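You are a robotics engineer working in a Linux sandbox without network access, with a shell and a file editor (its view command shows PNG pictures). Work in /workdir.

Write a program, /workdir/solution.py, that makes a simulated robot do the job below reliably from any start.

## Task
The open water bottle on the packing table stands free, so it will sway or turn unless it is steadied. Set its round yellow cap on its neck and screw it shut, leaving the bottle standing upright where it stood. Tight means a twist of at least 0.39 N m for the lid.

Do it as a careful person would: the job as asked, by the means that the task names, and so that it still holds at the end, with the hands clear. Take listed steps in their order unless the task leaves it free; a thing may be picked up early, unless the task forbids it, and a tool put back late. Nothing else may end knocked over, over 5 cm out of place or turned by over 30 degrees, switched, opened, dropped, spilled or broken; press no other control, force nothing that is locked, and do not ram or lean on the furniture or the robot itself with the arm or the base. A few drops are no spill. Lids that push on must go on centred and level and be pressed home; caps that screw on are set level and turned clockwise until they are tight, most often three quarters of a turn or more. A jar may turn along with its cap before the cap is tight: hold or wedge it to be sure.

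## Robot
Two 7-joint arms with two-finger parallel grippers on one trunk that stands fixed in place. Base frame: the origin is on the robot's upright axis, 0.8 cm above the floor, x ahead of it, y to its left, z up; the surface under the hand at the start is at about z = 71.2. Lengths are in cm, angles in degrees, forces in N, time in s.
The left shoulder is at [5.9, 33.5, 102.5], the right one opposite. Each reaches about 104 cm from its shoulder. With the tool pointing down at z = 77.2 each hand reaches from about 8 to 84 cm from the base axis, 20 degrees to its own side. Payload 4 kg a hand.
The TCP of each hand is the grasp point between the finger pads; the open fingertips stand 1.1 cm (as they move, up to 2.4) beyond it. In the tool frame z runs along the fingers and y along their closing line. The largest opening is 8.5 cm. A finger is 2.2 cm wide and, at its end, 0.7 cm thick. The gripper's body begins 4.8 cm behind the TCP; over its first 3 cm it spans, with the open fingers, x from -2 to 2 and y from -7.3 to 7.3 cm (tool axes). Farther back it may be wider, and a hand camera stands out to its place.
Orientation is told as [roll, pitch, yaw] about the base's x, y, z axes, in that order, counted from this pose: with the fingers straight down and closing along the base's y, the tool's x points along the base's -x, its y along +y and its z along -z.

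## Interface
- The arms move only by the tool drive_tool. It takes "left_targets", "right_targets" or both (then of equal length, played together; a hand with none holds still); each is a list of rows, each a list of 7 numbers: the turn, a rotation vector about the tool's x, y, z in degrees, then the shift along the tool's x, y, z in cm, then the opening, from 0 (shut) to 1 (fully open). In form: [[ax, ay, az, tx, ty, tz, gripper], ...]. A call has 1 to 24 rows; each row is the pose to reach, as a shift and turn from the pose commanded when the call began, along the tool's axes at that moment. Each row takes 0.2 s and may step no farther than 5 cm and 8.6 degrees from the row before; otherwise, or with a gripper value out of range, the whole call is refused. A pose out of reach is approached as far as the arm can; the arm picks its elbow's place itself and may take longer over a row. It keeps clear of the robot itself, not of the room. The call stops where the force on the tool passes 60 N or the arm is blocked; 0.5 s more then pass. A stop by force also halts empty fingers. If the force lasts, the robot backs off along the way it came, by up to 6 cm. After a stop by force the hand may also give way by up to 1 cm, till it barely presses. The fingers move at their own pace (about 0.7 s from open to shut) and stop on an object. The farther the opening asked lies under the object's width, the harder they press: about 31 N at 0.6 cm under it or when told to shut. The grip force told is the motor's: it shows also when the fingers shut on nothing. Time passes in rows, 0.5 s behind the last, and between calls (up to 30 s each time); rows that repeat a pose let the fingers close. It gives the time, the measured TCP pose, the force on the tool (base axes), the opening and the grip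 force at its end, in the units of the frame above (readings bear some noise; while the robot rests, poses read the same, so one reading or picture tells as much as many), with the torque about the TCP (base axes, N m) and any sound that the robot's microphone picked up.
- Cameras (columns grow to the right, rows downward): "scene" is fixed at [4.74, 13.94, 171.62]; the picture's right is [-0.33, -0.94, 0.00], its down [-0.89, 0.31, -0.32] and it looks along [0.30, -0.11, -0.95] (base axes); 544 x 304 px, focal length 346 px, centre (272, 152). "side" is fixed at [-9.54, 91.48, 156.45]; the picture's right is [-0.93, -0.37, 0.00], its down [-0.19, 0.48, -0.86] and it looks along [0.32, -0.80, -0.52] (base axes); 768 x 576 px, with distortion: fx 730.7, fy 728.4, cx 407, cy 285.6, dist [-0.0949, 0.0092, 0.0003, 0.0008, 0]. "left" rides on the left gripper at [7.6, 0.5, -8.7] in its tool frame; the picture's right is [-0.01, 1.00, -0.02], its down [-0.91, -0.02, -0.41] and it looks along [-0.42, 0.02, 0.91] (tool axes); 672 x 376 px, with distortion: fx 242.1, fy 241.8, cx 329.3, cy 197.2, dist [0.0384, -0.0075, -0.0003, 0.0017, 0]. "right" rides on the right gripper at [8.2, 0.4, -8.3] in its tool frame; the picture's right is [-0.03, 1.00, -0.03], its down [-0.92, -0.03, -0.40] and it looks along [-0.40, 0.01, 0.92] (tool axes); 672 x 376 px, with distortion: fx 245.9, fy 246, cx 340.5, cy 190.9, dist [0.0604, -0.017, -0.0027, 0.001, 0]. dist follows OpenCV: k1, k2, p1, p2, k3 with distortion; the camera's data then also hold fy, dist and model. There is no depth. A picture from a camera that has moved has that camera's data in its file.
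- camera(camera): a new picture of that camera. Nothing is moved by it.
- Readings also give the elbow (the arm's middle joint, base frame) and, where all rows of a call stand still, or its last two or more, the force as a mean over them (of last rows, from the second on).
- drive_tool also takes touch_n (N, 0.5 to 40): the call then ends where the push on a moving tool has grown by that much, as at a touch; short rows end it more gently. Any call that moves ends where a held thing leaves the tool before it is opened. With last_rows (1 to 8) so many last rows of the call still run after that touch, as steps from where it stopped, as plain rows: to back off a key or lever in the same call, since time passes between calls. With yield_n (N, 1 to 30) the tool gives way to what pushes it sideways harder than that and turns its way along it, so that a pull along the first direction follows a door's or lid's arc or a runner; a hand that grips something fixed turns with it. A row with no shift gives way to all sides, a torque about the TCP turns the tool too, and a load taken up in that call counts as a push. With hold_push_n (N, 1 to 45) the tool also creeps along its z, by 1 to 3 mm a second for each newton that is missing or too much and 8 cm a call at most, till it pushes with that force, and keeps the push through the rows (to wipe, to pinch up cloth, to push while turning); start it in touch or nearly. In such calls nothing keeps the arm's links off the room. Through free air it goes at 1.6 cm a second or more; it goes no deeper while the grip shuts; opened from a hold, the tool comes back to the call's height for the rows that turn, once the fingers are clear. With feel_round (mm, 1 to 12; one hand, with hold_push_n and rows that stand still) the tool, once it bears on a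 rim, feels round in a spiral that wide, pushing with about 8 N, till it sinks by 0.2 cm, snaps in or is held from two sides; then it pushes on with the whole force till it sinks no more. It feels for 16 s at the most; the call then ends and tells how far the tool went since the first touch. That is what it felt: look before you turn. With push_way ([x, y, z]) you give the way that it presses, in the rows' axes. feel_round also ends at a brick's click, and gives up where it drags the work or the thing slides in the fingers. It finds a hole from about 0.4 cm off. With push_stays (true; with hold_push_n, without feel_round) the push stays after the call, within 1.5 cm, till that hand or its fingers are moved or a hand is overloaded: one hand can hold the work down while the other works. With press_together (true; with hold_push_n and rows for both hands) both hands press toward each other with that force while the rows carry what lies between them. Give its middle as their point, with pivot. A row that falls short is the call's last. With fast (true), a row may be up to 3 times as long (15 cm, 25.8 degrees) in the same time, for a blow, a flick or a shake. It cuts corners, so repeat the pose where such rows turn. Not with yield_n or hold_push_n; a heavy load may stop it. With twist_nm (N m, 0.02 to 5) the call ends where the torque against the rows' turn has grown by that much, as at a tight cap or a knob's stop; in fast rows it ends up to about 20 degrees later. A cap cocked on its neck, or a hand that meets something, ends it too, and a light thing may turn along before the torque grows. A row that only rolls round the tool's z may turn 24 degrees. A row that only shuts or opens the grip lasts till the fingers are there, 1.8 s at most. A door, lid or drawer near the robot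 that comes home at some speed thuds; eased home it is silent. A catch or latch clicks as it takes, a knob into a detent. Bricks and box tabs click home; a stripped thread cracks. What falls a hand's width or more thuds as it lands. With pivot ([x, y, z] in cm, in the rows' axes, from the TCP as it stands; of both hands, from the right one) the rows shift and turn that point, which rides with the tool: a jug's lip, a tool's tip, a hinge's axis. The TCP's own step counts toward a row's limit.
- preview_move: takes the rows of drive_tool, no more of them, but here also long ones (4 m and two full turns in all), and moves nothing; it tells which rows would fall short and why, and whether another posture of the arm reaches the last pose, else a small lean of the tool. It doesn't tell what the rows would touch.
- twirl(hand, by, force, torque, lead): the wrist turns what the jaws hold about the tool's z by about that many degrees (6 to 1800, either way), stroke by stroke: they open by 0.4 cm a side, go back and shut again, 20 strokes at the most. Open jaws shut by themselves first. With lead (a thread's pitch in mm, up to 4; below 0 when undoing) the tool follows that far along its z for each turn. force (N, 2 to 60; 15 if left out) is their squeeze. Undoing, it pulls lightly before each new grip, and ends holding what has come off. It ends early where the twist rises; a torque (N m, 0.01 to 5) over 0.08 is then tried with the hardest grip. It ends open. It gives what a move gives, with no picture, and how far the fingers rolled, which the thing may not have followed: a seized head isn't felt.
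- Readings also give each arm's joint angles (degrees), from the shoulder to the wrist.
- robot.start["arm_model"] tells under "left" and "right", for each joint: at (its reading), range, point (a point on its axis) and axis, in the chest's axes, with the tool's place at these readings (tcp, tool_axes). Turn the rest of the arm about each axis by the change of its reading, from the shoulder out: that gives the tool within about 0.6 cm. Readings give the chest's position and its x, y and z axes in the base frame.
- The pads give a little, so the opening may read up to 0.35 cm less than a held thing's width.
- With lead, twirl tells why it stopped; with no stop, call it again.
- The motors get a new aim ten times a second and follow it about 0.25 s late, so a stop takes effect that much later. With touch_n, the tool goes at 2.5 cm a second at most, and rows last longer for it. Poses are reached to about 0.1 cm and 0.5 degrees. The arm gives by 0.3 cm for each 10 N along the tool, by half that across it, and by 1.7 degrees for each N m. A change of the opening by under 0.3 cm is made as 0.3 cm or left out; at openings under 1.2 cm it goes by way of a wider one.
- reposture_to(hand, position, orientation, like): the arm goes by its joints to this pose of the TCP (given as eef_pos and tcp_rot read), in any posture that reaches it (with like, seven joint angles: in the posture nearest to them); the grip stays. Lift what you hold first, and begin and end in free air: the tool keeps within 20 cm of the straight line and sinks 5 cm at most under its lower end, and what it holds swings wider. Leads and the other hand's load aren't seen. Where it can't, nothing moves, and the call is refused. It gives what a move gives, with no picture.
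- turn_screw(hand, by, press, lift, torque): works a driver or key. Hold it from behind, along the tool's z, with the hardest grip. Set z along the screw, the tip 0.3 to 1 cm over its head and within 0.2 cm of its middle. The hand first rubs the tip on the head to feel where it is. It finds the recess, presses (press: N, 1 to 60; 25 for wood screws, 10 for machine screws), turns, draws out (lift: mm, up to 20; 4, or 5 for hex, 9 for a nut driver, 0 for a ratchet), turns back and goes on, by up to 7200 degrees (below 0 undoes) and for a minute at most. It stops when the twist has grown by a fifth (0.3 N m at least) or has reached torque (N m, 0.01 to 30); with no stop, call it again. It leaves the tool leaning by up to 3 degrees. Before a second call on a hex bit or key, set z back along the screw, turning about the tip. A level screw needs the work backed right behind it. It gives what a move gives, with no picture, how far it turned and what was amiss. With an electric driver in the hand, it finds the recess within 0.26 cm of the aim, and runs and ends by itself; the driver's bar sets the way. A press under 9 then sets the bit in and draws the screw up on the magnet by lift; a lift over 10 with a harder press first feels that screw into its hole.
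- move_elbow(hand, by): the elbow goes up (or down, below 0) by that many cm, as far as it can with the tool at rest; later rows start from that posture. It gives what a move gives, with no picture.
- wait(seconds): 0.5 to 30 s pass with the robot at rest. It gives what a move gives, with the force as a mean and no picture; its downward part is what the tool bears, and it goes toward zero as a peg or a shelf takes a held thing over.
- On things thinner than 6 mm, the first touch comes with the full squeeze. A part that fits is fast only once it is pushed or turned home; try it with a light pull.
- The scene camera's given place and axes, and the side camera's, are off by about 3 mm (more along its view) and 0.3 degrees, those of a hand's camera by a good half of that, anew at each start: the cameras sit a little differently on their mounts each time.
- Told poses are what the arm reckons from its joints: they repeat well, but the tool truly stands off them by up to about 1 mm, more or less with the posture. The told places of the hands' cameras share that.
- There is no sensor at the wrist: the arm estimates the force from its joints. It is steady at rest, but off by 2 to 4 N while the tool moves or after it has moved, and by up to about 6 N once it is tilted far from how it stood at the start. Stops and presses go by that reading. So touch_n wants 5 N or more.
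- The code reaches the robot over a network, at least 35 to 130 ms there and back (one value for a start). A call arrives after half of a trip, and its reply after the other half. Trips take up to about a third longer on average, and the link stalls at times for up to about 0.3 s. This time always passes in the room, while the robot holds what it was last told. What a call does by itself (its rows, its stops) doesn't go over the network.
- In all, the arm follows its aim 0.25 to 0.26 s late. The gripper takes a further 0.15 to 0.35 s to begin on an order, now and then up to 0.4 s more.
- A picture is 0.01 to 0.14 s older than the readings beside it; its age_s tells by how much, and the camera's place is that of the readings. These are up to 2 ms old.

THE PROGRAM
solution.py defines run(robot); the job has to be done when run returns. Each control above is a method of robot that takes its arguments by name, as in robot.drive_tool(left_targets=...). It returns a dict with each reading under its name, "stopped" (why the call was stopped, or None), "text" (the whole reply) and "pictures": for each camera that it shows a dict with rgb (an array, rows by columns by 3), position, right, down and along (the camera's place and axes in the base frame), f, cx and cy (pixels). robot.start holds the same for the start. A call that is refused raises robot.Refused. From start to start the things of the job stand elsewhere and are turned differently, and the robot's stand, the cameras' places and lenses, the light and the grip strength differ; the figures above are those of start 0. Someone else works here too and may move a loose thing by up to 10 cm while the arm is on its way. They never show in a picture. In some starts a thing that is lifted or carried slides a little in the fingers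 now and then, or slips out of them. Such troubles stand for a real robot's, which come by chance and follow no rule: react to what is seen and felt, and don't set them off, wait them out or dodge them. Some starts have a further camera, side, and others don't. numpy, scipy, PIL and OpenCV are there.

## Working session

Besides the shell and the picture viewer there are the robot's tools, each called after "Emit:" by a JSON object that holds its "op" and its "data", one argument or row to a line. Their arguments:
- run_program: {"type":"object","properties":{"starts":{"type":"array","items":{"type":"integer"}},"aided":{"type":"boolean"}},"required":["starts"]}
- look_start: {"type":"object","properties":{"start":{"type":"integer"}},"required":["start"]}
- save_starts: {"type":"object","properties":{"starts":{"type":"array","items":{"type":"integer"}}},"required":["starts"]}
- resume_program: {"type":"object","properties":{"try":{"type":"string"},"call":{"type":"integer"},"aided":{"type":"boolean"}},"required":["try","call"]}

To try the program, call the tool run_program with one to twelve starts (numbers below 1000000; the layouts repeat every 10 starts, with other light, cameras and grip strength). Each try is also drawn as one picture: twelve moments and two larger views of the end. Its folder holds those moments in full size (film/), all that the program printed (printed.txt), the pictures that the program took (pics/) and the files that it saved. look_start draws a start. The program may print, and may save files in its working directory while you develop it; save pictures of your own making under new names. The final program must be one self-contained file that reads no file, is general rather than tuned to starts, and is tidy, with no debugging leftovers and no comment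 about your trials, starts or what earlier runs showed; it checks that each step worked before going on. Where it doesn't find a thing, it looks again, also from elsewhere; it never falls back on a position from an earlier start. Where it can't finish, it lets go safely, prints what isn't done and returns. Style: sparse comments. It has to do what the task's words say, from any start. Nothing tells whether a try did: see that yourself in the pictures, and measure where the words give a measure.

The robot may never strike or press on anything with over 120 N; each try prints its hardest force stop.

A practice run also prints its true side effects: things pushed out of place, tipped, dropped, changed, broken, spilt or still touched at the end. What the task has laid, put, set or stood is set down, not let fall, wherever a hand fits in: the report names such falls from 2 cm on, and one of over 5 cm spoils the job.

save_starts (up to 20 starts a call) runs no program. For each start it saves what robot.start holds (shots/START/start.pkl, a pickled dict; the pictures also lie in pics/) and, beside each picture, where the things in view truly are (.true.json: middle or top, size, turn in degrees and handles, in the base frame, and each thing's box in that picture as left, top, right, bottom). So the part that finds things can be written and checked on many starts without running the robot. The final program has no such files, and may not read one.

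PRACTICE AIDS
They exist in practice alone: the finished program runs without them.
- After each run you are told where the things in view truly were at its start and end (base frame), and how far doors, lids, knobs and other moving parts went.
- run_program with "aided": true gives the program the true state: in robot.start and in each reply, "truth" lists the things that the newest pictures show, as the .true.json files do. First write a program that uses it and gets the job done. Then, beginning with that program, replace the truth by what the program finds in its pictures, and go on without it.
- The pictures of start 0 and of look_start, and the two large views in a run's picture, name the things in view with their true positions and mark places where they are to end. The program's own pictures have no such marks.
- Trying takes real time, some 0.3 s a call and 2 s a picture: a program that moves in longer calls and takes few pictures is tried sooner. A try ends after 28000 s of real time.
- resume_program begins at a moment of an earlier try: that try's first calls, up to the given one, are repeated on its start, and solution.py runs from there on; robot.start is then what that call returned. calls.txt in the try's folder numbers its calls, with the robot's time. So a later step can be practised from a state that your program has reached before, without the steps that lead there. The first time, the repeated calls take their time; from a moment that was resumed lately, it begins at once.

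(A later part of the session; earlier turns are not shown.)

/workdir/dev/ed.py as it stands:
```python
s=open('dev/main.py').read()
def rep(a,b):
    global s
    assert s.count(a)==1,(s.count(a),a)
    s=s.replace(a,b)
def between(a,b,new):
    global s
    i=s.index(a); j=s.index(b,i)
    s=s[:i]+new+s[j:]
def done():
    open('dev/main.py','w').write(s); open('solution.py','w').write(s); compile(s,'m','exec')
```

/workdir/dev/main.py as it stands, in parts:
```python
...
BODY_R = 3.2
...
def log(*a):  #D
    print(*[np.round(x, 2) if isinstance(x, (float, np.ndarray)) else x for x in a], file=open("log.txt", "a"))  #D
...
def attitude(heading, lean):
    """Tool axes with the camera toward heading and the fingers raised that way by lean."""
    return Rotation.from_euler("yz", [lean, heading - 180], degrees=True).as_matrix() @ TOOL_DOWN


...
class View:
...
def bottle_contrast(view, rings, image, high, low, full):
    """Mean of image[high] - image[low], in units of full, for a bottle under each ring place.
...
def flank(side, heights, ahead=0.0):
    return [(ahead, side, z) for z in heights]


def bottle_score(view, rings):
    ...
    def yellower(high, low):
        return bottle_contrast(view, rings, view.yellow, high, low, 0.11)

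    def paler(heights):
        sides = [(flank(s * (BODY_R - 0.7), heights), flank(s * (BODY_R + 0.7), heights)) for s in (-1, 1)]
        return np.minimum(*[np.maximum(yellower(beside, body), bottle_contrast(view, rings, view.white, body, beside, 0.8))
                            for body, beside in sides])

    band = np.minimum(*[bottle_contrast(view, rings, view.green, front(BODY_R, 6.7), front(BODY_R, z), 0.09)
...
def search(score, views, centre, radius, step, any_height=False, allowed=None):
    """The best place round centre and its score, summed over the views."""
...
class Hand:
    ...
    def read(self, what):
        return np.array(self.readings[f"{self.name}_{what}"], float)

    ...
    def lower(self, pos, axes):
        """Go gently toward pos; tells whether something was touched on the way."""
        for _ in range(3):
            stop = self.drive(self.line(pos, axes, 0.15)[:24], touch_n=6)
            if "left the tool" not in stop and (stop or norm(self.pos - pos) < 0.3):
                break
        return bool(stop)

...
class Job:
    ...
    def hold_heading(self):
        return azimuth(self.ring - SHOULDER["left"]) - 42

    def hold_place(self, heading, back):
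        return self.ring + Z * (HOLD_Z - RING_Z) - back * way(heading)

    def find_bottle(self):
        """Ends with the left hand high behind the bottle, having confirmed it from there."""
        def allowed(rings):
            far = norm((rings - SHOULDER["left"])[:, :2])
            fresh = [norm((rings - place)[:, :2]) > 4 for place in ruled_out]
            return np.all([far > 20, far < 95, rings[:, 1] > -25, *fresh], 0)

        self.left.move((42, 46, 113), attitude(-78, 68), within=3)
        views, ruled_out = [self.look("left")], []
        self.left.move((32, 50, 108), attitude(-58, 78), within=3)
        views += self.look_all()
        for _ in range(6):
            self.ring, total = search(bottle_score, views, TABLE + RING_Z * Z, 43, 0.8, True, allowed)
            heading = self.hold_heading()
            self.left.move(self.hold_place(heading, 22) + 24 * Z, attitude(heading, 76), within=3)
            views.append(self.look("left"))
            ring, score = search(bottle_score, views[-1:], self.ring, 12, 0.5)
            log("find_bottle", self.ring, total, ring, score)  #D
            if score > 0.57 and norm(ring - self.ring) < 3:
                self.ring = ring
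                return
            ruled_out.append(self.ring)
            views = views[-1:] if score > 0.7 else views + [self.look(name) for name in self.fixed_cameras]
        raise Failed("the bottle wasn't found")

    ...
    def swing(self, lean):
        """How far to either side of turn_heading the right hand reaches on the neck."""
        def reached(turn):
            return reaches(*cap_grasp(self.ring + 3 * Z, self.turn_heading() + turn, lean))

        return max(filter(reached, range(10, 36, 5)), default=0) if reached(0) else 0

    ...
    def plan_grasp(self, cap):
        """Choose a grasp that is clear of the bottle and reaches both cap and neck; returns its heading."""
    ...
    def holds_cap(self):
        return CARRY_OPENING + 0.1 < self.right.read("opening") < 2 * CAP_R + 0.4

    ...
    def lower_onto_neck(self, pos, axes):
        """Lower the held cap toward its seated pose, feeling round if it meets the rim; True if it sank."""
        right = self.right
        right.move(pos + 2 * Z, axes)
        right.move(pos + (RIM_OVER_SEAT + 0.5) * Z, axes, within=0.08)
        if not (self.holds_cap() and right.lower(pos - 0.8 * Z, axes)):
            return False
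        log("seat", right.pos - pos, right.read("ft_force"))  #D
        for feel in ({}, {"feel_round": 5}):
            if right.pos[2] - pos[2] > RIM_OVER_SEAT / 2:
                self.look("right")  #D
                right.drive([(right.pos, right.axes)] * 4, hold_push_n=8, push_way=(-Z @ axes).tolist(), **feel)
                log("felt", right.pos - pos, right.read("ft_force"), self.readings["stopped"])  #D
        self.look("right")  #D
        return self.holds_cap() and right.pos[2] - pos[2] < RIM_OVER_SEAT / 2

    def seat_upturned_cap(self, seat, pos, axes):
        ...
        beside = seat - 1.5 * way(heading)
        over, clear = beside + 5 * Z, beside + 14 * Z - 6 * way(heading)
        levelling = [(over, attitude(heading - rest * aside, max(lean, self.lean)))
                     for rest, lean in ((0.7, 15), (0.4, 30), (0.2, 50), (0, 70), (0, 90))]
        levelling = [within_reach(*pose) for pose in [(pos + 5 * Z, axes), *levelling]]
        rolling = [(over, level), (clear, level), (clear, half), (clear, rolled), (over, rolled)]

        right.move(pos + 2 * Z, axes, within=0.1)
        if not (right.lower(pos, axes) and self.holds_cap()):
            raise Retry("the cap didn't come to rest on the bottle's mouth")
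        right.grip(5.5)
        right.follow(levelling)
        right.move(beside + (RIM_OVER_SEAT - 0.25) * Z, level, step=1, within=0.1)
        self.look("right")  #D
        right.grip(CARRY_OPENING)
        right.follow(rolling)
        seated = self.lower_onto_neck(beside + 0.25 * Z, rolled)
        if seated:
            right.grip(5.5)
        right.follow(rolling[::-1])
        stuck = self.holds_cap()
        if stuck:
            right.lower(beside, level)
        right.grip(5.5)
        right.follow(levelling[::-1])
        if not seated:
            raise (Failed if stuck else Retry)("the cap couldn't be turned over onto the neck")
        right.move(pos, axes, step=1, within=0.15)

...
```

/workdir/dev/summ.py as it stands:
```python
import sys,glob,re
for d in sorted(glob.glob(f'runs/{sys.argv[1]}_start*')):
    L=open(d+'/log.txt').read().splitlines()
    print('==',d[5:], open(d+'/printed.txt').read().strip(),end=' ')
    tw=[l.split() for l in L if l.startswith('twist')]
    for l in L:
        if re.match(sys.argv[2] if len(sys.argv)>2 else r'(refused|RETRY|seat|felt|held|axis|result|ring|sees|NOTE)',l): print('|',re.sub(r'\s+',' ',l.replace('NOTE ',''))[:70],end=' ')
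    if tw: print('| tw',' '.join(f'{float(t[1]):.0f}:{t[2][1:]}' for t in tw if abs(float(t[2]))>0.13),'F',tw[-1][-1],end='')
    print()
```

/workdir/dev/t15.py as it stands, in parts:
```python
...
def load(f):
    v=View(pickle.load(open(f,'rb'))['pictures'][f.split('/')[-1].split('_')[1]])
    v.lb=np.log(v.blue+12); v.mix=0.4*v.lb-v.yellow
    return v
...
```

```bash
cd /workdir && python - <<'E'
import sys; sys.path.insert(0,'dev')
from ed import *
rep('if not (right.lower(pos, axes) and self.holds_cap()):','if not (right.lower(pos - 0.6 * Z, axes) and self.holds_cap()):')
rep('right.lower(pos - 0.8 * Z, axes)','right.lower(pos - 1.1 * Z, axes)')
rep('right.lower(beside, level)','right.lower(beside - 0.6 * Z, level)')
done()
E
```

```text
(no output)
```

Emit:
{"op": "run_program", "data": {
  "starts": [200,201,202,203,204,205,206,207,208,209,211,218]
}}

```text
start 200: the program ran to its end; ended at 133 s after 109 calls; force stops 0; side effects: none; picture: runs/050_start200/film.png
truly, at the start (base frame, cm): water bottle middle [26.2, 12.2, 81.9], turned 163.0 degrees; storage box rear latch middle [55.5, 18.6, 85.2], turned to 92.0 degrees (shut 0.0, open 120.0); sponge middle [46.3, 34.1, 72.8]; lid middle [45.8, -10.4, 71.9], turned 139.0 degrees
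truly, at the end (base frame, cm): water bottle middle [26.2, 12.2, 81.9], turned 164.0 degrees; lid middle [26.2, 12.2, 92.2], turned -125.0 degrees; sponge middle [46.3, 34.1, 72.8]; storage box rear latch middle [55.5, 18.6, 85.2], turned to 92.0 degrees (shut 0.0, open 120.0); spare zip bag middle [52.0, 8.1, 71.6]; spare zip bag middle [51.9, 8.2, 71.3]; spare zip bag middle [51.7, 7.3, 71.4]; spare zip bag middle [51.8, 7.5, 71.5]; spare zip bag middle [52.2, 7.9, 71.4]; spare zip bag middle [52.3, 7.8, 71.2]; cotton swab middle [58.5, 30.1, 73.3], turned 107.0 degrees; cotton swab middle [59.2, 29.5, 74.0], turned 109.0 degrees; cotton swab middle [59.6, 29.6, 73.0], turned 89.0 degrees; cotton swab middle [61.0, 29.4, 76.2], turned 117.0 degrees; cotton swab middle [61.3, 28.2, 75.3], turned -73.0 degrees; cotton swab middle [61.5, 27.6, 74.5], turned 119.0 degrees
truly, parts that move: storage box rear latch turns from 0 (shut) to 120 (open) degrees: 92 at the start, 92 to 92 on the way, 92 at the end

start 201: the program ran to its end; ended at 134 s after 108 calls; force stops 0; side effects: none; picture: runs/050_start201/film.png
truly, at the start (base frame, cm): water bottle middle [34.2, 18.3, 81.7], turned -6.0 degrees; storage box rear latch middle [64.7, 5.3, 85.0], turned to 92.0 degrees (shut 0.0, open 120.0); sponge middle [58.1, 18.4, 72.7]; lid middle [44.7, -19.5, 71.7], turned 47.0 degrees; cotton swab pack middle [66.4, -25.2, 77.3], turned 83.0 degrees; card packing tray middle [67.5, 37.0, 74.0], turned 104.0 degrees; cotton swab middle [71.4, 15.5, 76.0], turned 111.0 degrees; cotton swab pack middle [67.0, -17.8, 75.5], turned 85.0 degrees; cotton swab middle [69.7, 15.8, 73.8], turned 103.0 degrees; cotton swab middle [69.0,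 16.5, 73.1], turned 101.0 degrees; cotton swab middle [71.6, 14.3, 75.2], turned -79.0 degrees; cotton swab middle [72.4, 13.8, 75.7], turned 86.0 degrees; spare zip bag middle [59.7, -5.4, 71.2]; spare zip bag middle [59.8, -5.2, 71.3]; spare zip bag middle [60.0, -4.7, 71.4]; cotton swab middle [73.2, 18.5, 74.3], turned -134.0 degrees
truly, at the end (base frame, cm): water bottle middle [34.3, 18.5, 81.7], turned -12.0 degrees; lid middle [34.3, 18.5, 92.0], turned 146.0 degrees; sponge middle [58.1, 18.4, 72.7]; storage box rear latch middle [64.7, 5.3, 85.0], turned to 92.0 degrees (shut 0.0, open 120.0); card packing tray middle [67.5, 37.0, 74.0], turned 104.0 degrees; cotton swab middle [69.0, 16.5, 73.1], turned 101.0 degrees; cotton swab middle [69.7, 15.8, 73.8], turned 103.0 degrees; cotton swab middle [71.4, 15.5, 76.0], turned 111.0 degrees; spare zip bag middle [60.0, -4.7, 71.4]; spare zip bag middle [59.9, -4.6, 71.1]; spare zip bag middle [59.8, -5.2, 71.3]; spare zip bag middle [59.7, -5.4, 71.2]; spare zip bag middle [60.2, -4.9, 71.2]; cotton swab middle [70.0, 15.9, 72.8], turned 83.0 degrees; spare zip bag middle [60.3, -5.0, 71.1]; cotton swab middle [71.6, 14.3, 75.2], turned -79.0 degrees
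truly, parts that move: storage box rear latch turns from 0 (shut) to 120 (open) degrees: 92 at the start, 92 to 92 on the way, 92 at the end

start 202: the program ran to its end; ended at 248 s after 199 calls; force stops 0; side effects: none; picture: runs/050_start202/film.png
truly, at the start (base frame, cm): water bottle middle [38.2, 30.0, 82.1], turned -159.0 degrees; storage box rear latch middle [61.4, 12.2, 85.4], turned to 92.0 degrees (shut 0.0, open 120.0); lid middle [40.9, -9.2, 72.1], turned 51.0 degrees; spare zip bag middle [56.9, 2.2, 71.8]; spare zip bag middle [56.5, 1.4, 71.5]; spare zip bag middle [56.6, 1.6, 71.7]; spare zip bag middle [57.0, 1.9, 71.6]; spare zip bag middle [56.8, 2.3, 71.5]; spare zip bag middle [57.1, 1.8, 71.4]; cotton swab pack middle [63.0, -11.3, 75.9], turned 85.0 degrees
truly, at the end (base frame, cm): water bottle middle [38.3, 30.2, 82.1], turned -157.0 degrees; lid middle [38.3, 30.2, 92.4], turned 103.0 degrees; sponge middle [52.3, 31.5, 73.0]; storage box rear latch middle [61.4, 12.2, 85.4], turned to 92.0 degrees (shut 0.0, open 120.0); card packing tray middle [64.7, 45.1, 74.4], turned 87.0 degrees; cotton swab middle [65.6, 23.4, 73.5], turned 101.0 degrees; cotton swab middle [66.3, 22.7, 74.2], turned 103.0 degrees; cotton swab middle [68.0, 22.4, 76.4], turned 112.0 degrees; cotton swab middle [66.6, 22.8, 73.2], turned 83.0 degrees; cotton swab middle [68.2, 21.2, 75.5], turned -78.0 degrees; cotton swab middle [69.0, 20.8, 76.1], turned 87.0 degrees; cotton swab middle [67.8, 23.0, 73.7], turned 105.0 degrees; cotton swab middle [67.6, 25.9, 72.7], turned 162.0 degrees; cotton swab middle [68.3, 20.6, 74.6], turned 113.0 degrees; cotton swab middle [68.9, 20.2, 75.5], turned 110.0 degrees; cotton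 swab middle [67.8, 23.2, 73.1], turned -103.0 degrees
truly, parts that move: storage box rear latch turns from 0 (shut) to 120 (open) degrees: 92 at the start, 92 to 92 on the way, 92 at the end

start 203: the program ran to its end; ended at 136 s after 107 calls; force stops 0; side effects: none; picture: runs/050_start203/film.png
truly, at the start (base frame, cm): water bottle middle [53.8, 15.4, 81.9], turned -174.0 degrees; sponge middle [69.1, 29.5, 72.8]; storage box rear latch middle [79.3, 16.3, 85.2], turned to 92.0 degrees (shut 0.0, open 120.0)
truly, at the end (base frame, cm): water bottle middle [54.0, 15.4, 81.9], turned -173.0 degrees; lid middle [54.0, 15.4, 92.2], turned -153.0 degrees; sponge middle [69.1, 29.5, 72.8]; storage box rear latch middle [79.3, 16.3, 85.2], turned to 92.0 degrees (shut 0.0, open 120.0); cotton swab middle [81.5, 28.1, 73.3], turned 111.0 degrees; spare zip bag middle [76.5, 5.6, 71.6]; cotton swab middle [82.3, 27.5, 74.0], turned 113.0 degrees; spare zip bag middle [76.4, 5.7, 71.3]; spare zip bag middle [76.4, 5.0, 71.5]; spare zip bag middle [76.3, 4.8, 71.3]; spare zip bag middle [76.7, 5.5, 71.4]; spare zip bag middle [76.9, 5.4, 71.2]; cotton swab middle [82.7, 27.6, 73.0], turned 93.0 degrees; cotton swab middle [84.1, 27.5, 76.2], turned 121.0 degrees; cotton swab middle [83.2, 30.8, 72.5], turned 172.0 degrees; cotton swab middle [83.8, 28.0, 73.5], turned 114.0 degrees
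truly, parts that move: storage box rear latch turns from 0 (shut) to 120 (open) degrees: 92 at the start, 92 to 92 on the way, 92 at the end

start 204: the program ran to its end; ended at 135 s after 108 calls; force stops 0; side effects: none; picture: runs/050_start204/film.png
truly, at the start (base frame, cm): water bottle middle [50.1, 17.3, 83.6], turned 15.0 degrees; storage box rear latch middle [62.8, 10.7, 86.9], turned to 92.0 degrees (shut 0.0, open 120.0); sponge middle [57.4, 26.4, 74.6]; lid middle [38.9, -13.3, 73.6], turned 33.0 degrees; cotton swab middle [69.5, 20.8, 77.9], turned 111.0 degrees; cotton swab middle [67.8, 21.2, 75.7], turned 102.0 degrees; cotton swab middle [67.1, 21.8, 75.0], turned 100.0 degrees; cotton swab middle [69.7, 19.6, 77.1], turned -79.0 degrees; cotton swab middle [70.5, 19.2, 77.6], turned 86.0 degrees; storage box middle [80.2, 22.7, 85.6], turned 103.0 degrees; cotton swab middle [70.3, 18.6, 77.1], turned 109.0 degrees; cotton swab middle [68.1, 21.2, 74.7], turned 83.0 degrees; card packing tray middle [66.5, 43.6, 75.9], turned 86.0 degrees; cotton swab middle [71.3, 23.9, 76.2], turned -135.0 degrees; cotton swab middle [69.3, 21.4, 75.3], turned 104.0 degrees; cotton swab middle [69.8, 19.0, 76.2], turned 112.0 degrees
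truly, at the end (base frame, cm): water bottle middle [50.2, 17.3, 83.6], turned 11.0 degrees; lid middle [50.2, 17.3, 93.9], turned 108.0 degrees; sponge middle [57.4, 26.4, 74.6]; storage box rear latch middle [62.8, 10.7, 86.9], turned to 92.0 degrees (shut 0.0, open 120.0); cotton swab middle [67.1, 21.8, 75.0], turned 100.0 degrees; cotton swab middle [67.8, 21.2, 75.7], turned 102.0 degrees; cotton swab middle [68.1, 21.2, 74.7], turned 83.0 degrees; cotton swab middle [69.5, 20.8, 77.9], turned 111.0 degrees; cotton swab middle [69.2, 24.3, 74.2], turned 161.0 degrees; cotton swab middle [69.3, 21.4, 75.3], turned 104.0 degrees; cotton swab middle [69.7, 19.6, 77.1], turned -79.0 degrees; cotton swab middle [69.3, 21.6, 74.6], turned -104.0 degrees; cotton swab middle [69.2, 22.2, 73.9], turned 85.0 degrees; cotton swab middle [69.8, 19.0, 76.2], turned 112.0 degrees; cotton swab middle [70.5, 19.2, 77.6], turned 86.0 degrees; cotton swab middle [70.8, 23.0, 75.4], turned -162.0 degrees
truly, parts that move: storage box rear latch turns from 0 (shut) to 120 (open) degrees: 92 at the start, 92 to 92 on the way, 92 at the end

start 205: the program ran to its end; ended at 152 s after 118 calls; force stops 0; side effects: none; picture: runs/050_start205/film.png
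truly, at the start (base frame, cm): water bottle middle [84.5, 14.2, 81.7], turned -31.0 degrees
truly, at the end (base frame, cm): water bottle middle [84.4, 14.3, 81.7], turned -39.0 degrees; lid middle [84.4, 14.3, 92.1], turned -134.0 degrees; sponge middle [95.1, 19.0, 72.7]; storage box rear latch middle [104.0, 2.9, 85.0], turned to 92.0 degrees (shut 0.0, open 120.0); card packing tray middle [106.9, 35.9, 74.1], turned 87.0 degrees; cotton swab middle [108.0, 14.2, 73.1], turned 102.0 degrees; cotton swab middle [108.7, 13.5, 73.9], turned 104.0 degrees; cotton swab middle [109.1, 13.6, 72.8], turned 84.0 degrees; cotton swab middle [110.5, 13.2, 76.1], turned 112.0 degrees; cotton swab middle [110.1, 16.6, 72.4], turned 163.0 degrees; cotton swab middle [110.7, 12.0, 75.2], turned -78.0 degrees; cotton swab middle [110.3, 13.8, 73.4], turned 105.0 degrees; cotton swab middle [110.1, 14.6, 72.0], turned 87.0 degrees; cotton swab middle [110.3, 13.9, 72.8], turned -103.0 degrees; cotton swab middle [111.5, 11.6, 75.8], turned 87.0 degrees; cotton swab middle [111.4, 11.0, 75.2], turned 111.0 degrees
truly, parts that move: storage box rear latch turns from 0 (shut) to 120 (open) degrees: 92 at the start, 92 to 92 on the way, 92 at the end

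start 206: the program ran to its end; ended at 133 s after 109 calls; force stops 0; side effects: none; picture: runs/050_start206/film.png
truly, at the start (base frame, cm): water bottle middle [37.2, -4.0, 83.2], turned -140.0 degrees; storage box rear latch middle [60.0, 9.3, 86.5], turned to 92.0 degrees (shut 0.0, open 120.0); sponge middle [51.4, 23.4, 74.2]; cotton swab pack middle [61.8, -21.2, 78.8], turned 84.0 degrees; lid middle [46.6, -11.1, 73.2], turned 137.0 degrees; cotton swab middle [66.7, 19.5, 77.5], turned 111.0 degrees; cotton swab middle [67.6, 17.8, 77.2], turned 86.0 degrees; cotton swab pack middle [61.5, -38.6, 78.8], turned 87.0 degrees; cotton swab middle [68.0, 14.2, 77.4], turned 151.0 degrees; cotton swab middle [66.8, 18.3, 76.7], turned -79.0 degrees; cotton swab pack middle [62.6, -27.2, 77.0], turned 87.0 degrees; cotton swab middle [67.5, 17.2, 76.7], turned 110.0 degrees; cotton swab pack middle [61.7, -33.3, 77.0], turned 87.0 degrees; cotton swab middle [64.9, 19.8, 75.3], turned 103.0 degrees
truly, at the end (base frame, cm): water bottle middle [37.3, -4.1, 83.2], turned -138.0 degrees; lid middle [37.3, -4.1, 93.6], turned -119.0 degrees; storage box rear latch middle [60.0, 9.3, 86.5], turned to 92.0 degrees (shut 0.0, open 120.0); spare zip bag middle [55.3, -0.7, 72.9]; spare zip bag middle [55.0, -1.5, 72.7]; spare zip bag middle [55.3, -0.6, 72.6]; spare zip bag middle [55.1, -1.3, 72.8]; spare zip bag middle [55.5, -0.9, 72.8]; spare zip bag middle [55.6, -1.0, 72.6]; sponge middle [51.4, 23.4, 74.2]; cotton swab middle [64.2, 20.5, 74.6], turned 101.0 degrees; cotton swab middle [64.9, 19.8, 75.3], turned 103.0 degrees; cotton swab middle [67.9, 9.8, 75.5], turned 99.0 degrees; cotton swab middle [65.3, 19.9, 74.3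], turned 83.0 degrees; cotton swab middle [66.9, 17.6, 75.8], turned 112.0 degrees; cotton swab middle [68.5, 9.4, 74.3], turned 91.0 degrees
truly, parts that move: storage box rear latch turns from 0 (shut) to 120 (open) degrees: 92 at the start, 92 to 92 on the way, 92 at the end

start 207: the program ran to its end; ended at 147 s after 117 calls; force stops 0; side effects: none; picture: runs/050_start207/film.png
truly, at the start (base frame, cm): water bottle middle [72.1, 8.0, 82.9], turned -121.0 degrees
truly, at the end (base frame, cm): water bottle middle [72.3, 7.9, 82.9], turned -120.0 degrees; lid middle [72.3, 7.9, 93.3], turned -172.0 degrees; sponge middle [81.5, 31.1, 73.9]; storage box rear latch middle [91.9, 16.4, 86.3], turned to 92.0 degrees (shut 0.0, open 120.0); spare zip bag middle [88.8, 5.8, 72.7]; spare zip bag middle [88.7, 5.9, 72.4]; spare zip bag middle [88.5, 5.0, 72.4]; spare zip bag middle [88.6, 5.2, 72.6]; spare zip bag middle [89.0, 5.6, 72.5]; spare zip bag middle [89.1, 5.5, 72.3]; cotton swab middle [94.5, 28.0, 74.4], turned 109.0 degrees; cotton swab middle [95.3, 27.5, 75.1], turned 111.0 degrees; cotton swab middle [95.7, 27.6, 74.1], turned 91.0 degrees; cotton swab middle [97.1, 27.4, 77.3], turned 119.0 degrees; cotton swab middle [97.4, 26.2, 76.4], turned -71.0 degrees; cotton swab middle [97.6, 25.6, 75.5], turned 121.0 degrees
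truly, parts that move: storage box rear latch turns from 0 (shut) to 120 (open) degrees: 92 at the start, 92 to 92 on the way, 92 at the end

start 208: the program ran to its end; ended at 142 s after 108 calls; force stops 0; side effects: none; picture: runs/050_start208/film.png
truly, at the start (base frame, cm): water bottle middle [47.7, 5.2, 82.8], turned -152.0 degrees; storage box rear latch middle [62.6, 22.6, 86.1], turned to 92.0 degrees (shut 0.0, open 120.0); lid middle [54.2, -3.2, 72.8], turned 84.0 degrees; cotton swab pack middle [68.0, -7.6, 78.5], turned 90.0 degrees
truly, at the end (base frame, cm): water bottle middle [47.7, 5.2, 82.8], turned -151.0 degrees; lid middle [47.7, 5.2, 93.2], turned -151.0 degrees; storage box rear latch middle [62.6, 22.6, 86.1], turned to 92.0 degrees (shut 0.0, open 120.0); spare zip bag middle [59.2, 12.1, 72.5]; spare zip bag middle [58.9, 11.3, 72.3]; spare zip bag middle [59.1, 12.2, 72.2]; spare zip bag middle [59.0, 11.5, 72.4]; spare zip bag middle [59.4, 11.9, 72.4]; spare zip bag middle [59.5, 11.8, 72.2]; cotton swab middle [70.4, 24.0, 75.2], turned 105.0 degrees; cotton swab middle [69.3, 26.0, 73.8], turned 115.0 degrees; cotton swab middle [70.0, 28.4, 77.0], turned 158.0 degrees; cotton swab middle [66.2, 33.6, 75.0], turned 110.0 degrees; cotton swab middle [71.0, 24.3, 75.4], turned 148.0 degrees; cotton swab middle [70.5, 25.4, 74.7], turned 82.0 degrees; cotton swab middle [65.5, 34.2, 74.2], turned 108.0 degrees
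truly, parts that move: storage box rear latch turns from 0 (shut) to 120 (open) degrees: 92 at the start, 92 to 92 on the way, 92 at the end

start 209: the program ran to its end; ended at 150 s after 120 calls; force stops 0; side effects: none; picture: runs/050_start209/film.png
truly, at the start (base frame, cm): water bottle middle [68.2, 7.2, 82.3], turned 65.0 degrees
truly, at the end (base frame, cm): water bottle middle [68.3, 7.1, 82.3], turned 68.0 degrees; lid middle [68.3, 7.1, 92.7], turned 142.0 degrees; sponge middle [86.9, 30.3, 73.3]; storage box rear latch middle [97.3, 13.2, 85.6], turned to 92.0 degrees (shut 0.0, open 120.0); spare zip bag middle [94.6, 2.6, 72.0]; spare zip bag middle [94.4, 2.7, 71.7]; spare zip bag middle [94.3, 1.7, 71.8]; spare zip bag middle [94.4, 2.0, 71.9]; spare zip bag middle [94.8, 2.4, 71.9]; spare zip bag middle [94.9, 2.3, 71.7]; cotton swab middle [99.5, 25.0, 73.7], turned 111.0 degrees; cotton swab middle [100.3, 24.4, 74.4], turned 113.0 degrees; cotton swab middle [100.7, 24.6, 73.4], turned 93.0 degrees; cotton swab middle [102.1, 24.4, 76.6], turned 121.0 degrees; cotton swab middle [102.5, 23.3, 75.8], turned -69.0 degrees; cotton swab middle [101.8, 25.0, 74.0], turned 114.0 degrees
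truly, parts that move: storage box rear latch turns from 0 (shut) to 120 (open) degrees: 92 at the start, 92 to 92 on the way, 92 at the end

start 211: the program ran to its end; ended at 146 s after 112 calls; force stops 0; side effects: none; picture: runs/050_start211/film.png
truly, at the start (base frame, cm): water bottle middle [34.2, 18.3, 82.3], turned -6.0 degrees; storage box rear latch middle [64.7, 5.3, 85.6], turned to 92.0 degrees (shut 0.0, open 120.0); lid middle [44.7, -19.5, 72.3], turned 47.0 degrees; spare zip bag middle [60.0, -4.7, 72.0]; spare zip bag middle [59.8, -5.2, 71.9]; spare zip bag middle [59.7, -5.4, 71.8]; spare zip bag middle [60.2, -4.9, 71.9]; spare zip bag middle [59.9, -4.6, 71.8]; spare zip bag middle [60.3, -5.0, 71.7]; sponge middle [58.1, 18.4, 73.3]; cotton swab pack middle [67.0, -17.8, 76.2], turned 85.0 degrees; cotton swab pack middle [66.4, -25.2, 78.0], turned 83.0 degrees; cotton swab pack middle [67.4, -17.5, 74.4], turned 85.0 degrees; card packing tray middle [67.5, 37.0, 74.7], turned 104.0 degrees
truly, at the end (base frame, cm): water bottle middle [34.3, 18.4, 82.3], turned -10.0 degrees; lid middle [34.3, 18.4, 92.7], turned 149.0 degrees; sponge middle [58.1, 18.4, 73.3]; storage box rear latch middle [64.7, 5.3, 85.6], turned to 92.0 degrees (shut 0.0, open 120.0); card packing tray middle [67.5, 37.0, 74.7], turned 104.0 degrees; cotton swab middle [69.0, 16.5, 73.7], turned 101.0 degrees; cotton swab middle [69.7, 15.8, 74.5], turned 103.0 degrees; cotton swab middle [71.4, 15.5, 76.6], turned 111.0 degrees; spare zip bag middle [60.0, -4.7, 72.0]; spare zip bag middle [59.9, -4.6, 71.8]; spare zip bag middle [59.8, -5.2, 71.9]; spare zip bag middle [59.7, -5.4, 71.8]; spare zip bag middle [60.2, -4.9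, 71.9]; cotton swab middle [70.0, 15.9, 73.4], turned 83.0 degrees; spare zip bag middle [60.3, -5.0, 71.7]; cotton swab middle [71.6, 14.3, 75.8], turned -79.0 degrees
truly, parts that move: storage box rear latch turns from 0 (shut) to 120 (open) degrees: 92 at the start, 92 to 92 on the way, 92 at the end

start 218: the program ran to its end; ended at 145 s after 109 calls; force stops 0; side effects: none; picture: runs/050_start218/film.png
truly, at the start (base frame, cm): water bottle middle [47.7, 5.2, 82.3], turned -152.0 degrees; storage box rear latch middle [62.6, 22.6, 85.6], turned to 92.0 degrees (shut 0.0, open 120.0); lid middle [54.2, -3.2, 72.3], turned 84.0 degrees; cotton swab pack middle [68.0, -7.6, 77.9], turned 90.0 degrees; cotton swab pack middle [69.5, -13.4, 76.1], turned 93.0 degrees; cotton swab pack middle [69.7, -24.9, 77.9], turned 93.0 degrees; cotton swab pack middle [69.4, -19.5, 76.1], turned 93.0 degrees; cotton swab pack middle [70.1, -7.1, 76.1], turned 92.0 degrees; cotton swab pack middle [68.7, -0.6, 76.1], turned 91.0 degrees; cotton swab pack middle [70.2, -18.9, 74.3], turned 93.0 degrees; cotton swab pack middle [70.8, -12.7, 74.3], turned 93.0 degrees; cotton swab pack middle [70.9, -25.6, 76.1], turned 93.0 degrees
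truly, at the end (base frame, cm): water bottle middle [47.8, 5.3, 82.3], turned -152.0 degrees; lid middle [47.8, 5.3, 92.6], turned -155.0 degrees; storage box rear latch middle [62.6, 22.6, 85.6], turned to 92.0 degrees (shut 0.0, open 120.0); spare zip bag middle [59.2, 12.1, 72.0]; spare zip bag middle [58.9, 11.3, 71.7]; spare zip bag middle [59.1, 12.2, 71.7]; spare zip bag middle [59.0, 11.5, 71.9]; spare zip bag middle [59.4, 11.9, 71.8]; spare zip bag middle [59.5, 11.8, 71.6]; cotton swab middle [70.4, 24.0, 74.6], turned 105.0 degrees; cotton swab middle [69.3, 26.0, 73.2], turned 115.0 degrees; cotton swab middle [70.0, 28.4, 76.4], turned 158.0 degrees; cotton swab middle [71.0, 24.3, 74.8], turned 148.0 degrees; cotton swab middle [66.2, 33.6, 74.4], turned 110.0 degrees; cotton swab middle [70.5, 25.4, 74.2], turned 82.0 degrees; cotton swab middle [65.5, 34.2, 73.7], turned 108.0 degrees
truly, parts that move: storage box rear latch turns from 0 (shut) to 120 (open) degrees: 92 at the start, 92 to 92 on the way, 92 at the end
```

```bash
cd /workdir && python dev/summ.py 050 '(RETRY|seat|felt|held|NOTE tight)' | cut -c1-420
```

```text
== 050_start200  | held [0.05 0.06 0.08] | seat [ 0.02 0.01 -0.03] [-1.6 -0.9 1.7] | tight 268.0 0.65 | tw 250:.24 253:.29 256:.35 259:.47 262:.53 265:.65 268:.71 F 18.7
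== 050_start201  | held [0.13 0.07 0.14] | seat [ 0.05 0.09 -0.01] [ 1.9 -1.9 1.1] | tight 271.0 0.47 | tw 250:.18 253:.24 256:.35 259:.41 262:.47 265:.47 268:.59 271:.47 F 18.2
== 050_start202  | RETRY the cap isn't in the fingers | held [-0.04 0.1 -0.01] | seat [0.04 0.03 0.71] [-1.6 0.7 2.5] | felt [0.01 0.02 0.71] [-2. 0. 8.5] None | felt [-0.45 0.08 0.06] [-1.9 1.1 4.3] stopped in row 4 (right hand): i | tight 274.0 0.65 | tw 250:.18 253:.24 256:.29 259:.41 262:.47 265:.53 268:.53 271:.65 274:.65 F 12.6
== 050_start203  | held [ 0.04 -0.01 0.03] | seat [-0.02 0.01 -0.01] [-0.2 1.2 1.9] | tight 265.0 0.59 | tw 250:.24 253:.29 256:.41 259:.47 262:.59 265:.59 F 17.1
== 050_start204  | held [ 0.07 -0.01 0.08] | seat [ 0.02 -0.01 -0. ] [-0.7 1.3 0.8] | tight 272.0 0.65 | tw 260:.41 263:.47 266:.53 269:.65 272:.65 F 14.7
== 050_start205  | held [ 0.15 0.02 -0.36] | seat [-0. 0.01 -0.18] [0.5 1. 1.6] | tight 268.0 0.47 | tw 250:.18 253:.41 256:.41 259:.47 262:.47 265:.41 268:.35 F 15.2
== 050_start206  | held [ 0.07 -0.01 0.09] | seat [-0.01 0.03 0.02] [-0.5 0.5 -0.8] | tight 268.0 0.59 | tw 250:.24 253:.29 256:.35 259:.41 262:.47 265:.59 268:.71 F 13.7
== 050_start207  | held [-0. 0.09 0.03] | seat [-0.02 0.04 -0.01] [0.7 0.3 1.1] | tight 268.0 0.59 | tw 250:.18 253:.29 256:.29 259:.41 262:.47 265:.59 268:.65 F 17.6
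== 050_start208  | held [0.08 0. 0.1 ] | seat [-0.02 0.03 -0.01] [0. 0.3 1.1] | tight 265.0 0.59 | tw 250:.24 253:.29 256:.41 259:.47 262:.59 265:.65 F 15.6
== 050_start209  | held [-0.04 0.02 -0.1 ] | seat [-0.03 -0.06 0. ] [-1.2 -1.2 3. ] | tight 267.0 0.65 | tw 30:0.18 80:.18 86:.18 92:.18 95:.18 111:.18 220:.24 246:.18 249:.24 252:.35 255:.41 258:.47 261:.53 264:.65 267:.71 F 15.5
== 050_start211  | held [0.06 0.04 0.18] | seat [-0.03 -0.08 0.65] [0.7 1.3 0.7] | felt [-0.01 0.06 0. ] [-0.4 -1.3 7.2] None | tight 268.0 0.47 | tw 250:.29 253:.29 256:.41 259:.47 262:.47 265:.47 268:.41 F 15.8
== 050_start218  | held [0.04 0.01 0.13] | seat [-0.03 -0.01 0.01] [ 0.6 0.1 -0.7] | tight 268.0 0.59 | tw 250:.24 253:.29 256:.35 259:.41 262:.53 265:.59 268:.65 F 12.8
```

Emit:
{"op": "save_starts", "data": {
  "starts": [307,309,317,319,327,329,337,339,347,349,357,359,305,315,325,335,345,355,303,313]
}}

```text
shots/307: start.pkl, pics/000_scene.true.json, pics/000_right.true.json, pics/000_left.true.json, pics/000_side.true.json
shots/309: start.pkl, pics/000_scene.true.json, pics/000_right.true.json, pics/000_left.true.json, pics/000_side.true.json
shots/317: start.pkl, pics/000_scene.true.json, pics/000_right.true.json, pics/000_left.true.json, pics/000_side.true.json
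shots/319: start.pkl, pics/000_scene.true.json, pics/000_right.true.json, pics/000_left.true.json
shots/327: start.pkl, pics/000_scene.true.json, pics/000_right.true.json, pics/000_left.true.json, pics/000_side.true.json
shots/329: start.pkl, pics/000_scene.true.json, pics/000_right.true.json, pics/000_left.true.json, pics/000_side.true.json
shots/337: start.pkl, pics/000_scene.true.json, pics/000_right.true.json, pics/000_left.true.json, pics/000_side.true.json
shots/339: start.pkl, pics/000_scene.true.json, pics/000_right.true.json, pics/000_left.true.json, pics/000_side.true.json
shots/347: start.pkl, pics/000_scene.true.json, pics/000_right.true.json, pics/000_left.true.json, pics/000_side.true.json
shots/349: start.pkl, pics/000_scene.true.json, pics/000_right.true.json, pics/000_left.true.json, pics/000_side.true.json
shots/357: start.pkl, pics/000_scene.true.json, pics/000_right.true.json, pics/000_left.true.json, pics/000_side.true.json
shots/359: start.pkl, pics/000_scene.true.json, pics/000_right.true.json, pics/000_left.true.json, pics/000_side.true.json
shots/305: start.pkl, pics/000_scene.true.json, pics/000_right.true.json, pics/000_left.true.json, pics/000_side.true.json
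shots/315: start.pkl, pics/000_scene.true.json, pics/000_right.true.json, pics/000_left.true.json, pics/000_side.true.json
shots/325: start.pkl, pics/000_scene.true.json, pics/000_right.true.json, pics/000_left.true.json, pics/000_side.true.json
shots/335: start.pkl, pics/000_scene.true.json, pics/000_right.true.json, pics/000_left.true.json, pics/000_side.true.json
shots/345: start.pkl, pics/000_scene.true.json, pics/000_right.true.json, pics/000_left.true.json, pics/000_side.true.json
shots/355: start.pkl, pics/000_scene.true.json, pics/000_right.true.json, pics/000_left.true.json, pics/000_side.true.json
shots/303: start.pkl, pics/000_scene.true.json, pics/000_right.true.json, pics/000_left.true.json
shots/313: start.pkl, pics/000_scene.true.json, pics/000_right.true.json, pics/000_left.true.json
```

```bash
cd /workdir && python - <<'E'
import glob,json,collections,re
D=collections.defaultdict(collections.Counter)
seen=set()
for d in glob.glob('shots/*'):
    s=int(d.split('/')[1])
    for f in glob.glob(d+'/**/*.true.json',recursive=True):
        t=json.load(open(f)); t=t['things'] if isinstance(t,dict) else t
        b=[o for o in t if o['name']=='water bottle']
        if b: D[s%10][tuple(round(x) for x in b[0]['centre'][:2])]+=1; seen.add(s); break
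for d in glob.glob('runs/0[3-9]*'):
    s=int(d.split('start')[1])
    if s in seen: continue
    try: l=[l for l in open(d+'/log.txt') if l.startswith('approach 5')][0]
    except: continue
    D[s%10][tuple(round(float(x)) for x in l.split('[')[1].split()[:2])]+=1; seen.add(s)
for k in sorted(D): print(k,dict(D[k]))
E
```

```text
0 {(26, 12): 11, (26, 13): 2}
1 {(34, 18): 9, (34, 19): 2}
2 {(38, 30): 10}
3 {(54, 15): 8, (54, 16): 3, (53, 16): 1}
4 {(50, 17): 7, (50, 18): 2}
5 {(74, 15): 13, (84, 14): 4, (75, 15): 1}
6 {(37, -4): 10}
7 {(72, 8): 17}
8 {(48, 5): 11, (48, 6): 1}
9 {(68, 7): 18}
```

```bash
cd /workdir && cat > dev/t19.py <<'E'
import sys; sys.path.insert(0,'dev')
import main; from main import *
main.log=lambda *a:None
latch=[(55.5,18.6),(64.7,5.3),(61.4,12.2),(79.3,16.3),(62.8,10.7),(94,3.6),(60,9.3),(91.9,16.4),(62.6,22.6),(97.3,13.2)]
sponge=[(46.3,34.1),(58.1,18.4),(52.3,31.5),(69.1,29.5),(57.4,26.4),(85.1,19.7),(51.4,23.4),(81.5,31.1),(51.6,43.1),(86.9,30.3)]
swab=[(58.5,30.1),(69,16.5),(65.6,23.4),(81.5,28.1),(67.1,21.8),(98,14.8),(64.2,20.5),(94.5,28.1),(65.5,34.2),(99.5,25)]
B=[(26.2,12.2),(34.2,18.3),(38.2,30),(53.8,15.4),(50.1,17.3),(74.5,14.9),(37.2,-4),(72.1,8),(47.7,5.2),(68.2,7.2)]
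C=[(45.8,-10.4),(44.7,-19.5),(40.9,-9.2),(66.2,-15.8),(38.9,-13.3),(78.2,-12.3),(46.6,-11.1),(82.1,-9.9),(54.2,-3.2),(86.9,-8.2)]
c=lambda P:np.array([complex(*p) for p in P]); O=c(latch); U=c(swab)-O; U/=abs(U); U/=U[1]
b=(c(B)-O)/U; k=(c(C)-O)/U
print(np.round(np.degrees(np.angle(U)))); print('bottle',b.round()); print('cap',k.round()); print('robot',(-O/U).round())
class H: pass
rng=np.random.default_rng(0); bad=[]; n=0; sw=[]
for _ in range(150):
    i=rng.integers(10)
    bb=complex(rng.uniform(b.real.min()-2,b.real.max()+2),rng.uniform(b.imag.min()-3,b.imag.max()+3)); kk=complex(rng.uniform(k.real.min()-2,k.real.max()+2),rng.uniform(k.imag.min()-3,k.imag.max()+3))
    if abs(bb-kk)<8: continue
    bb,kk=O[i]+U[i]*bb,O[i]+U[i]*kk; n+=1
    j=Job.__new__(Job); j.ring=np.array([bb.real,bb.imag,92]); j.picks=0; j.left=H(); h=j.hold_heading(); j.left.pos=j.hold_place(h,0); j.left.axes=attitude(h,90)
    try: j.plan_grasp(np.array([kk.real,kk.imag,72.6])); sw.append((j.swing(j.lean),j.lean))
    except Failed: bad.append((np.round(bb),np.round(kk-bb)))
print(n,len(bad),[(complex(a),complex(b)) for a,b in bad],sorted(sw)[:8])
E
time python dev/t19.py
```

```text
[ 6.  0.  0. 10. -0.  1.  0.  8.  7. 10.]
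bottle [-30. -3.j -30.+13.j -23.+18.j -25. +4.j -13. +7.j -19.+12.j -23.-13.j
 -21. -5.j -17.-15.j -30. -1.j]
cap [-13.-28.j -20.-25.j -21.-21.j -19.-29.j -24.-24.j -16.-16.j -14.-20.j
 -14.-25.j -11.-25.j -14.-19.j]
robot [-57.-12.j -65. -5.j -61.-12.j -81. -2.j -63.-11.j -94. -1.j -60. -9.j
 -93. -3.j -65.-15.j -98. +5.j]
139 1 [((70-11j), (9+1j))] [(15, 56), (20, 50), (20, 52), (20, 58), (25, 18), (25, 24), (25, 24), (25, 24)]
real	0m8.911s
user	0m9.007s
sys	0m0.052s
```

```bash
cd /workdir && python - <<'E'
import sys; sys.path.insert(0,'dev')
from ed import *
rep('self.ring, total = search(','self.ring, _ = search(')
rep('log("find_bottle", self.ring, total,','log("find_bottle", self.ring, _,')
rep('''    def paler(heights):
        sides = [(flank(s * (BODY_R - 0.7), heights), flank(s * (BODY_R + 0.7), heights)) for s in (-1, 1)]
        return np.minimum(*[np.maximum(yellower(beside, body), bottle_contrast(view, rings, view.white, body, beside, 0.8))
                            for body, beside in sides])
''','''    def pale_flank(side, heights):
        body, beside = (flank(side * (BODY_R + d), heights) for d in (-0.7, 0.7))
        return np.maximum(yellower(beside, body), bottle_contrast(view, rings, view.white, body, beside, 0.8))

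    def paler(heights):
        return np.minimum(pale_flank(-1, heights), pale_flank(1, heights))
''')
done()
E
grep -v '#D' dev/main.py > solution.py; python -m pyflakes solution.py; python -m pycodestyle --max-line-length=120 solution.py; awk 'length>120{print FILENAME": "FNR}' solution.py; wc -l solution.py; grep -n '#' solution.py; python - <<'E'
import ast,collections
t=ast.parse(open('/workdir/solution.py').read())
L=collections.Counter(n.id for n in ast.walk(t) if isinstance(n,ast.Name) and isinstance(n.ctx,ast.Load))+collections.Counter(n.attr for n in ast.walk(t) if isinstance(n,ast.Attribute) and isinstance(n.ctx,ast.Load))
print([n.name for n in ast.walk(t) if isinstance(n,ast.FunctionDef) and not L[n.name]],{n.id for n in ast.walk(t) if isinstance(n,ast.Name) and not L[n.id]},{n.attr for n in ast.walk(t) if isinstance(n,ast.Attribute) and not L[n.attr]})
for f in ast.walk(t):
    if isinstance(f,ast.FunctionDef):
        ld={n.id for n in ast.walk(f) if isinstance(n,ast.Name) and isinstance(n.ctx,ast.Load)}
        un=({n.id for n in ast.walk(f) if isinstance(n,ast.Name)}|{a.arg for a in f.args.args})-ld-{'_'}
        if un: print(f.name,un)
E
sed -n 30,48p solution.py
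```

```text
822 solution.py
7:# Sizes in cm; heights on the bottle count from its foot.
18:HOLD_OPENING = 5.3      # holds the twist without crushing the thin wall
19:CARRY_OPENING = 2.9     # fingers that go on closing would flick a slipping cap away
21:GIVE = 1.7              # degrees by which an arm gives for each N m
28:TABLE = np.array([58.0, 0.0, 71.7])    # middle of the searched space
29:# The gripper as balls in its own frame: x, y, z, radius.
44:# ---------------------------------------------------------------- geometry
97:# ------------------------------------------------------------------ vision
296:# ------------------------------------------------------------------ motion
395:# --------------------------------------------------------------------- job
404:        self.ring = None        # middle of the bottle's neck ring
405:        self.lean = None        # of the right hand, from taking the cap to the last stroke
406:        self.sides = None       # sideways offsets of the two views that locate cap and neck
407:        self.in_hand = None     # the held cap in the tool's frame
408:        self.in_view = None     # the same, as one close picture shows it
409:        self.taken_at = None    # the pose of the pick, while the cap is carried
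411:        self.upturned = False   # the held cap's open side is up
421:        # With its camera on top, the level left hand needs its wrist bent the other way.
424:    # The bottle
481:            # Closed in one go: in small steps the fingers hunt on the soft wall.
495:    # Fetching the cap
517:        # A fallen cap may lie by other things: leaning keeps the hand's bulk back from them.
622:    # Closing the bottle
642:        # A small change of its seeming size comes from the light.
660:        aside = np.interp(norm((seat - SHOULDER["right"])[:2]), (45, 70, 92), (68, 42, 30))    # for the wrist's range
['run', '__init__', '__init__', '__init__'] {'_'} set()
HAND = np.array([(0, s * y, z, r) for s in (-1, 1)
                 for y, z, r in ((3.3, 0.5, 1.4), (4.3, -3, 1.9), (4.6, -6.5, 2.2))]
                + [(0, 0, -z, 4.6) for z in (11, 16, 21, 26, 31)]
                + [(8, 0, -9, 2.8), (5.5, 2.5, -17, 2.8), (5.5, -2.5, -17, 2.8)])


class Failed(Exception):
    """The job can't go on."""


class Retry(Exception):
    """The cap has to be found and fetched again."""


# ---------------------------------------------------------------- geometry

def norm(v):
    return np.linalg.norm(v, axis=-1)
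python3.13: No module named pyflakes
python3.13: No module named pycodestyle
```

```bash
cd /workdir && python - <<'E'
import glob,re,collections
H=collections.Counter(); C=collections.Counter(); E=collections.Counter()
for d in glob.glob('runs/04[4-8]*')+glob.glob('runs/050*'):
    try: L=open(d+'/log.txt').read().splitlines()
    except: continue
    for i,l in enumerate(L):
        o=lambda j: float(re.search(r' o (\S+)',L[j]).group(1))
        try:
            if l.startswith('twist'): H[o(i-1)]+=1
            if l.startswith('NOTE in_hand'): C[o(i+1)]+=1; C[o(i+2)]+=1
            if "isn't in the fingers" in l: E[o(i-1)]+=1
        except: pass
print(sorted(H.items())); print(sorted(C.items())); print(sorted(E.items()))
E
```

```text
[(3.08, 7), (3.11, 177), (3.12, 285), (3.13, 297), (3.14, 106), (3.15, 115), (3.16, 324), (3.17, 117)]
[(2.88, 2), (3.07, 4), (3.08, 4), (3.11, 17), (3.12, 39), (3.13, 23), (3.14, 14), (3.15, 5), (3.16, 14), (3.17, 14)]
[(2.84, 2), (2.88, 2), (2.89, 1), (2.92, 1)]
```

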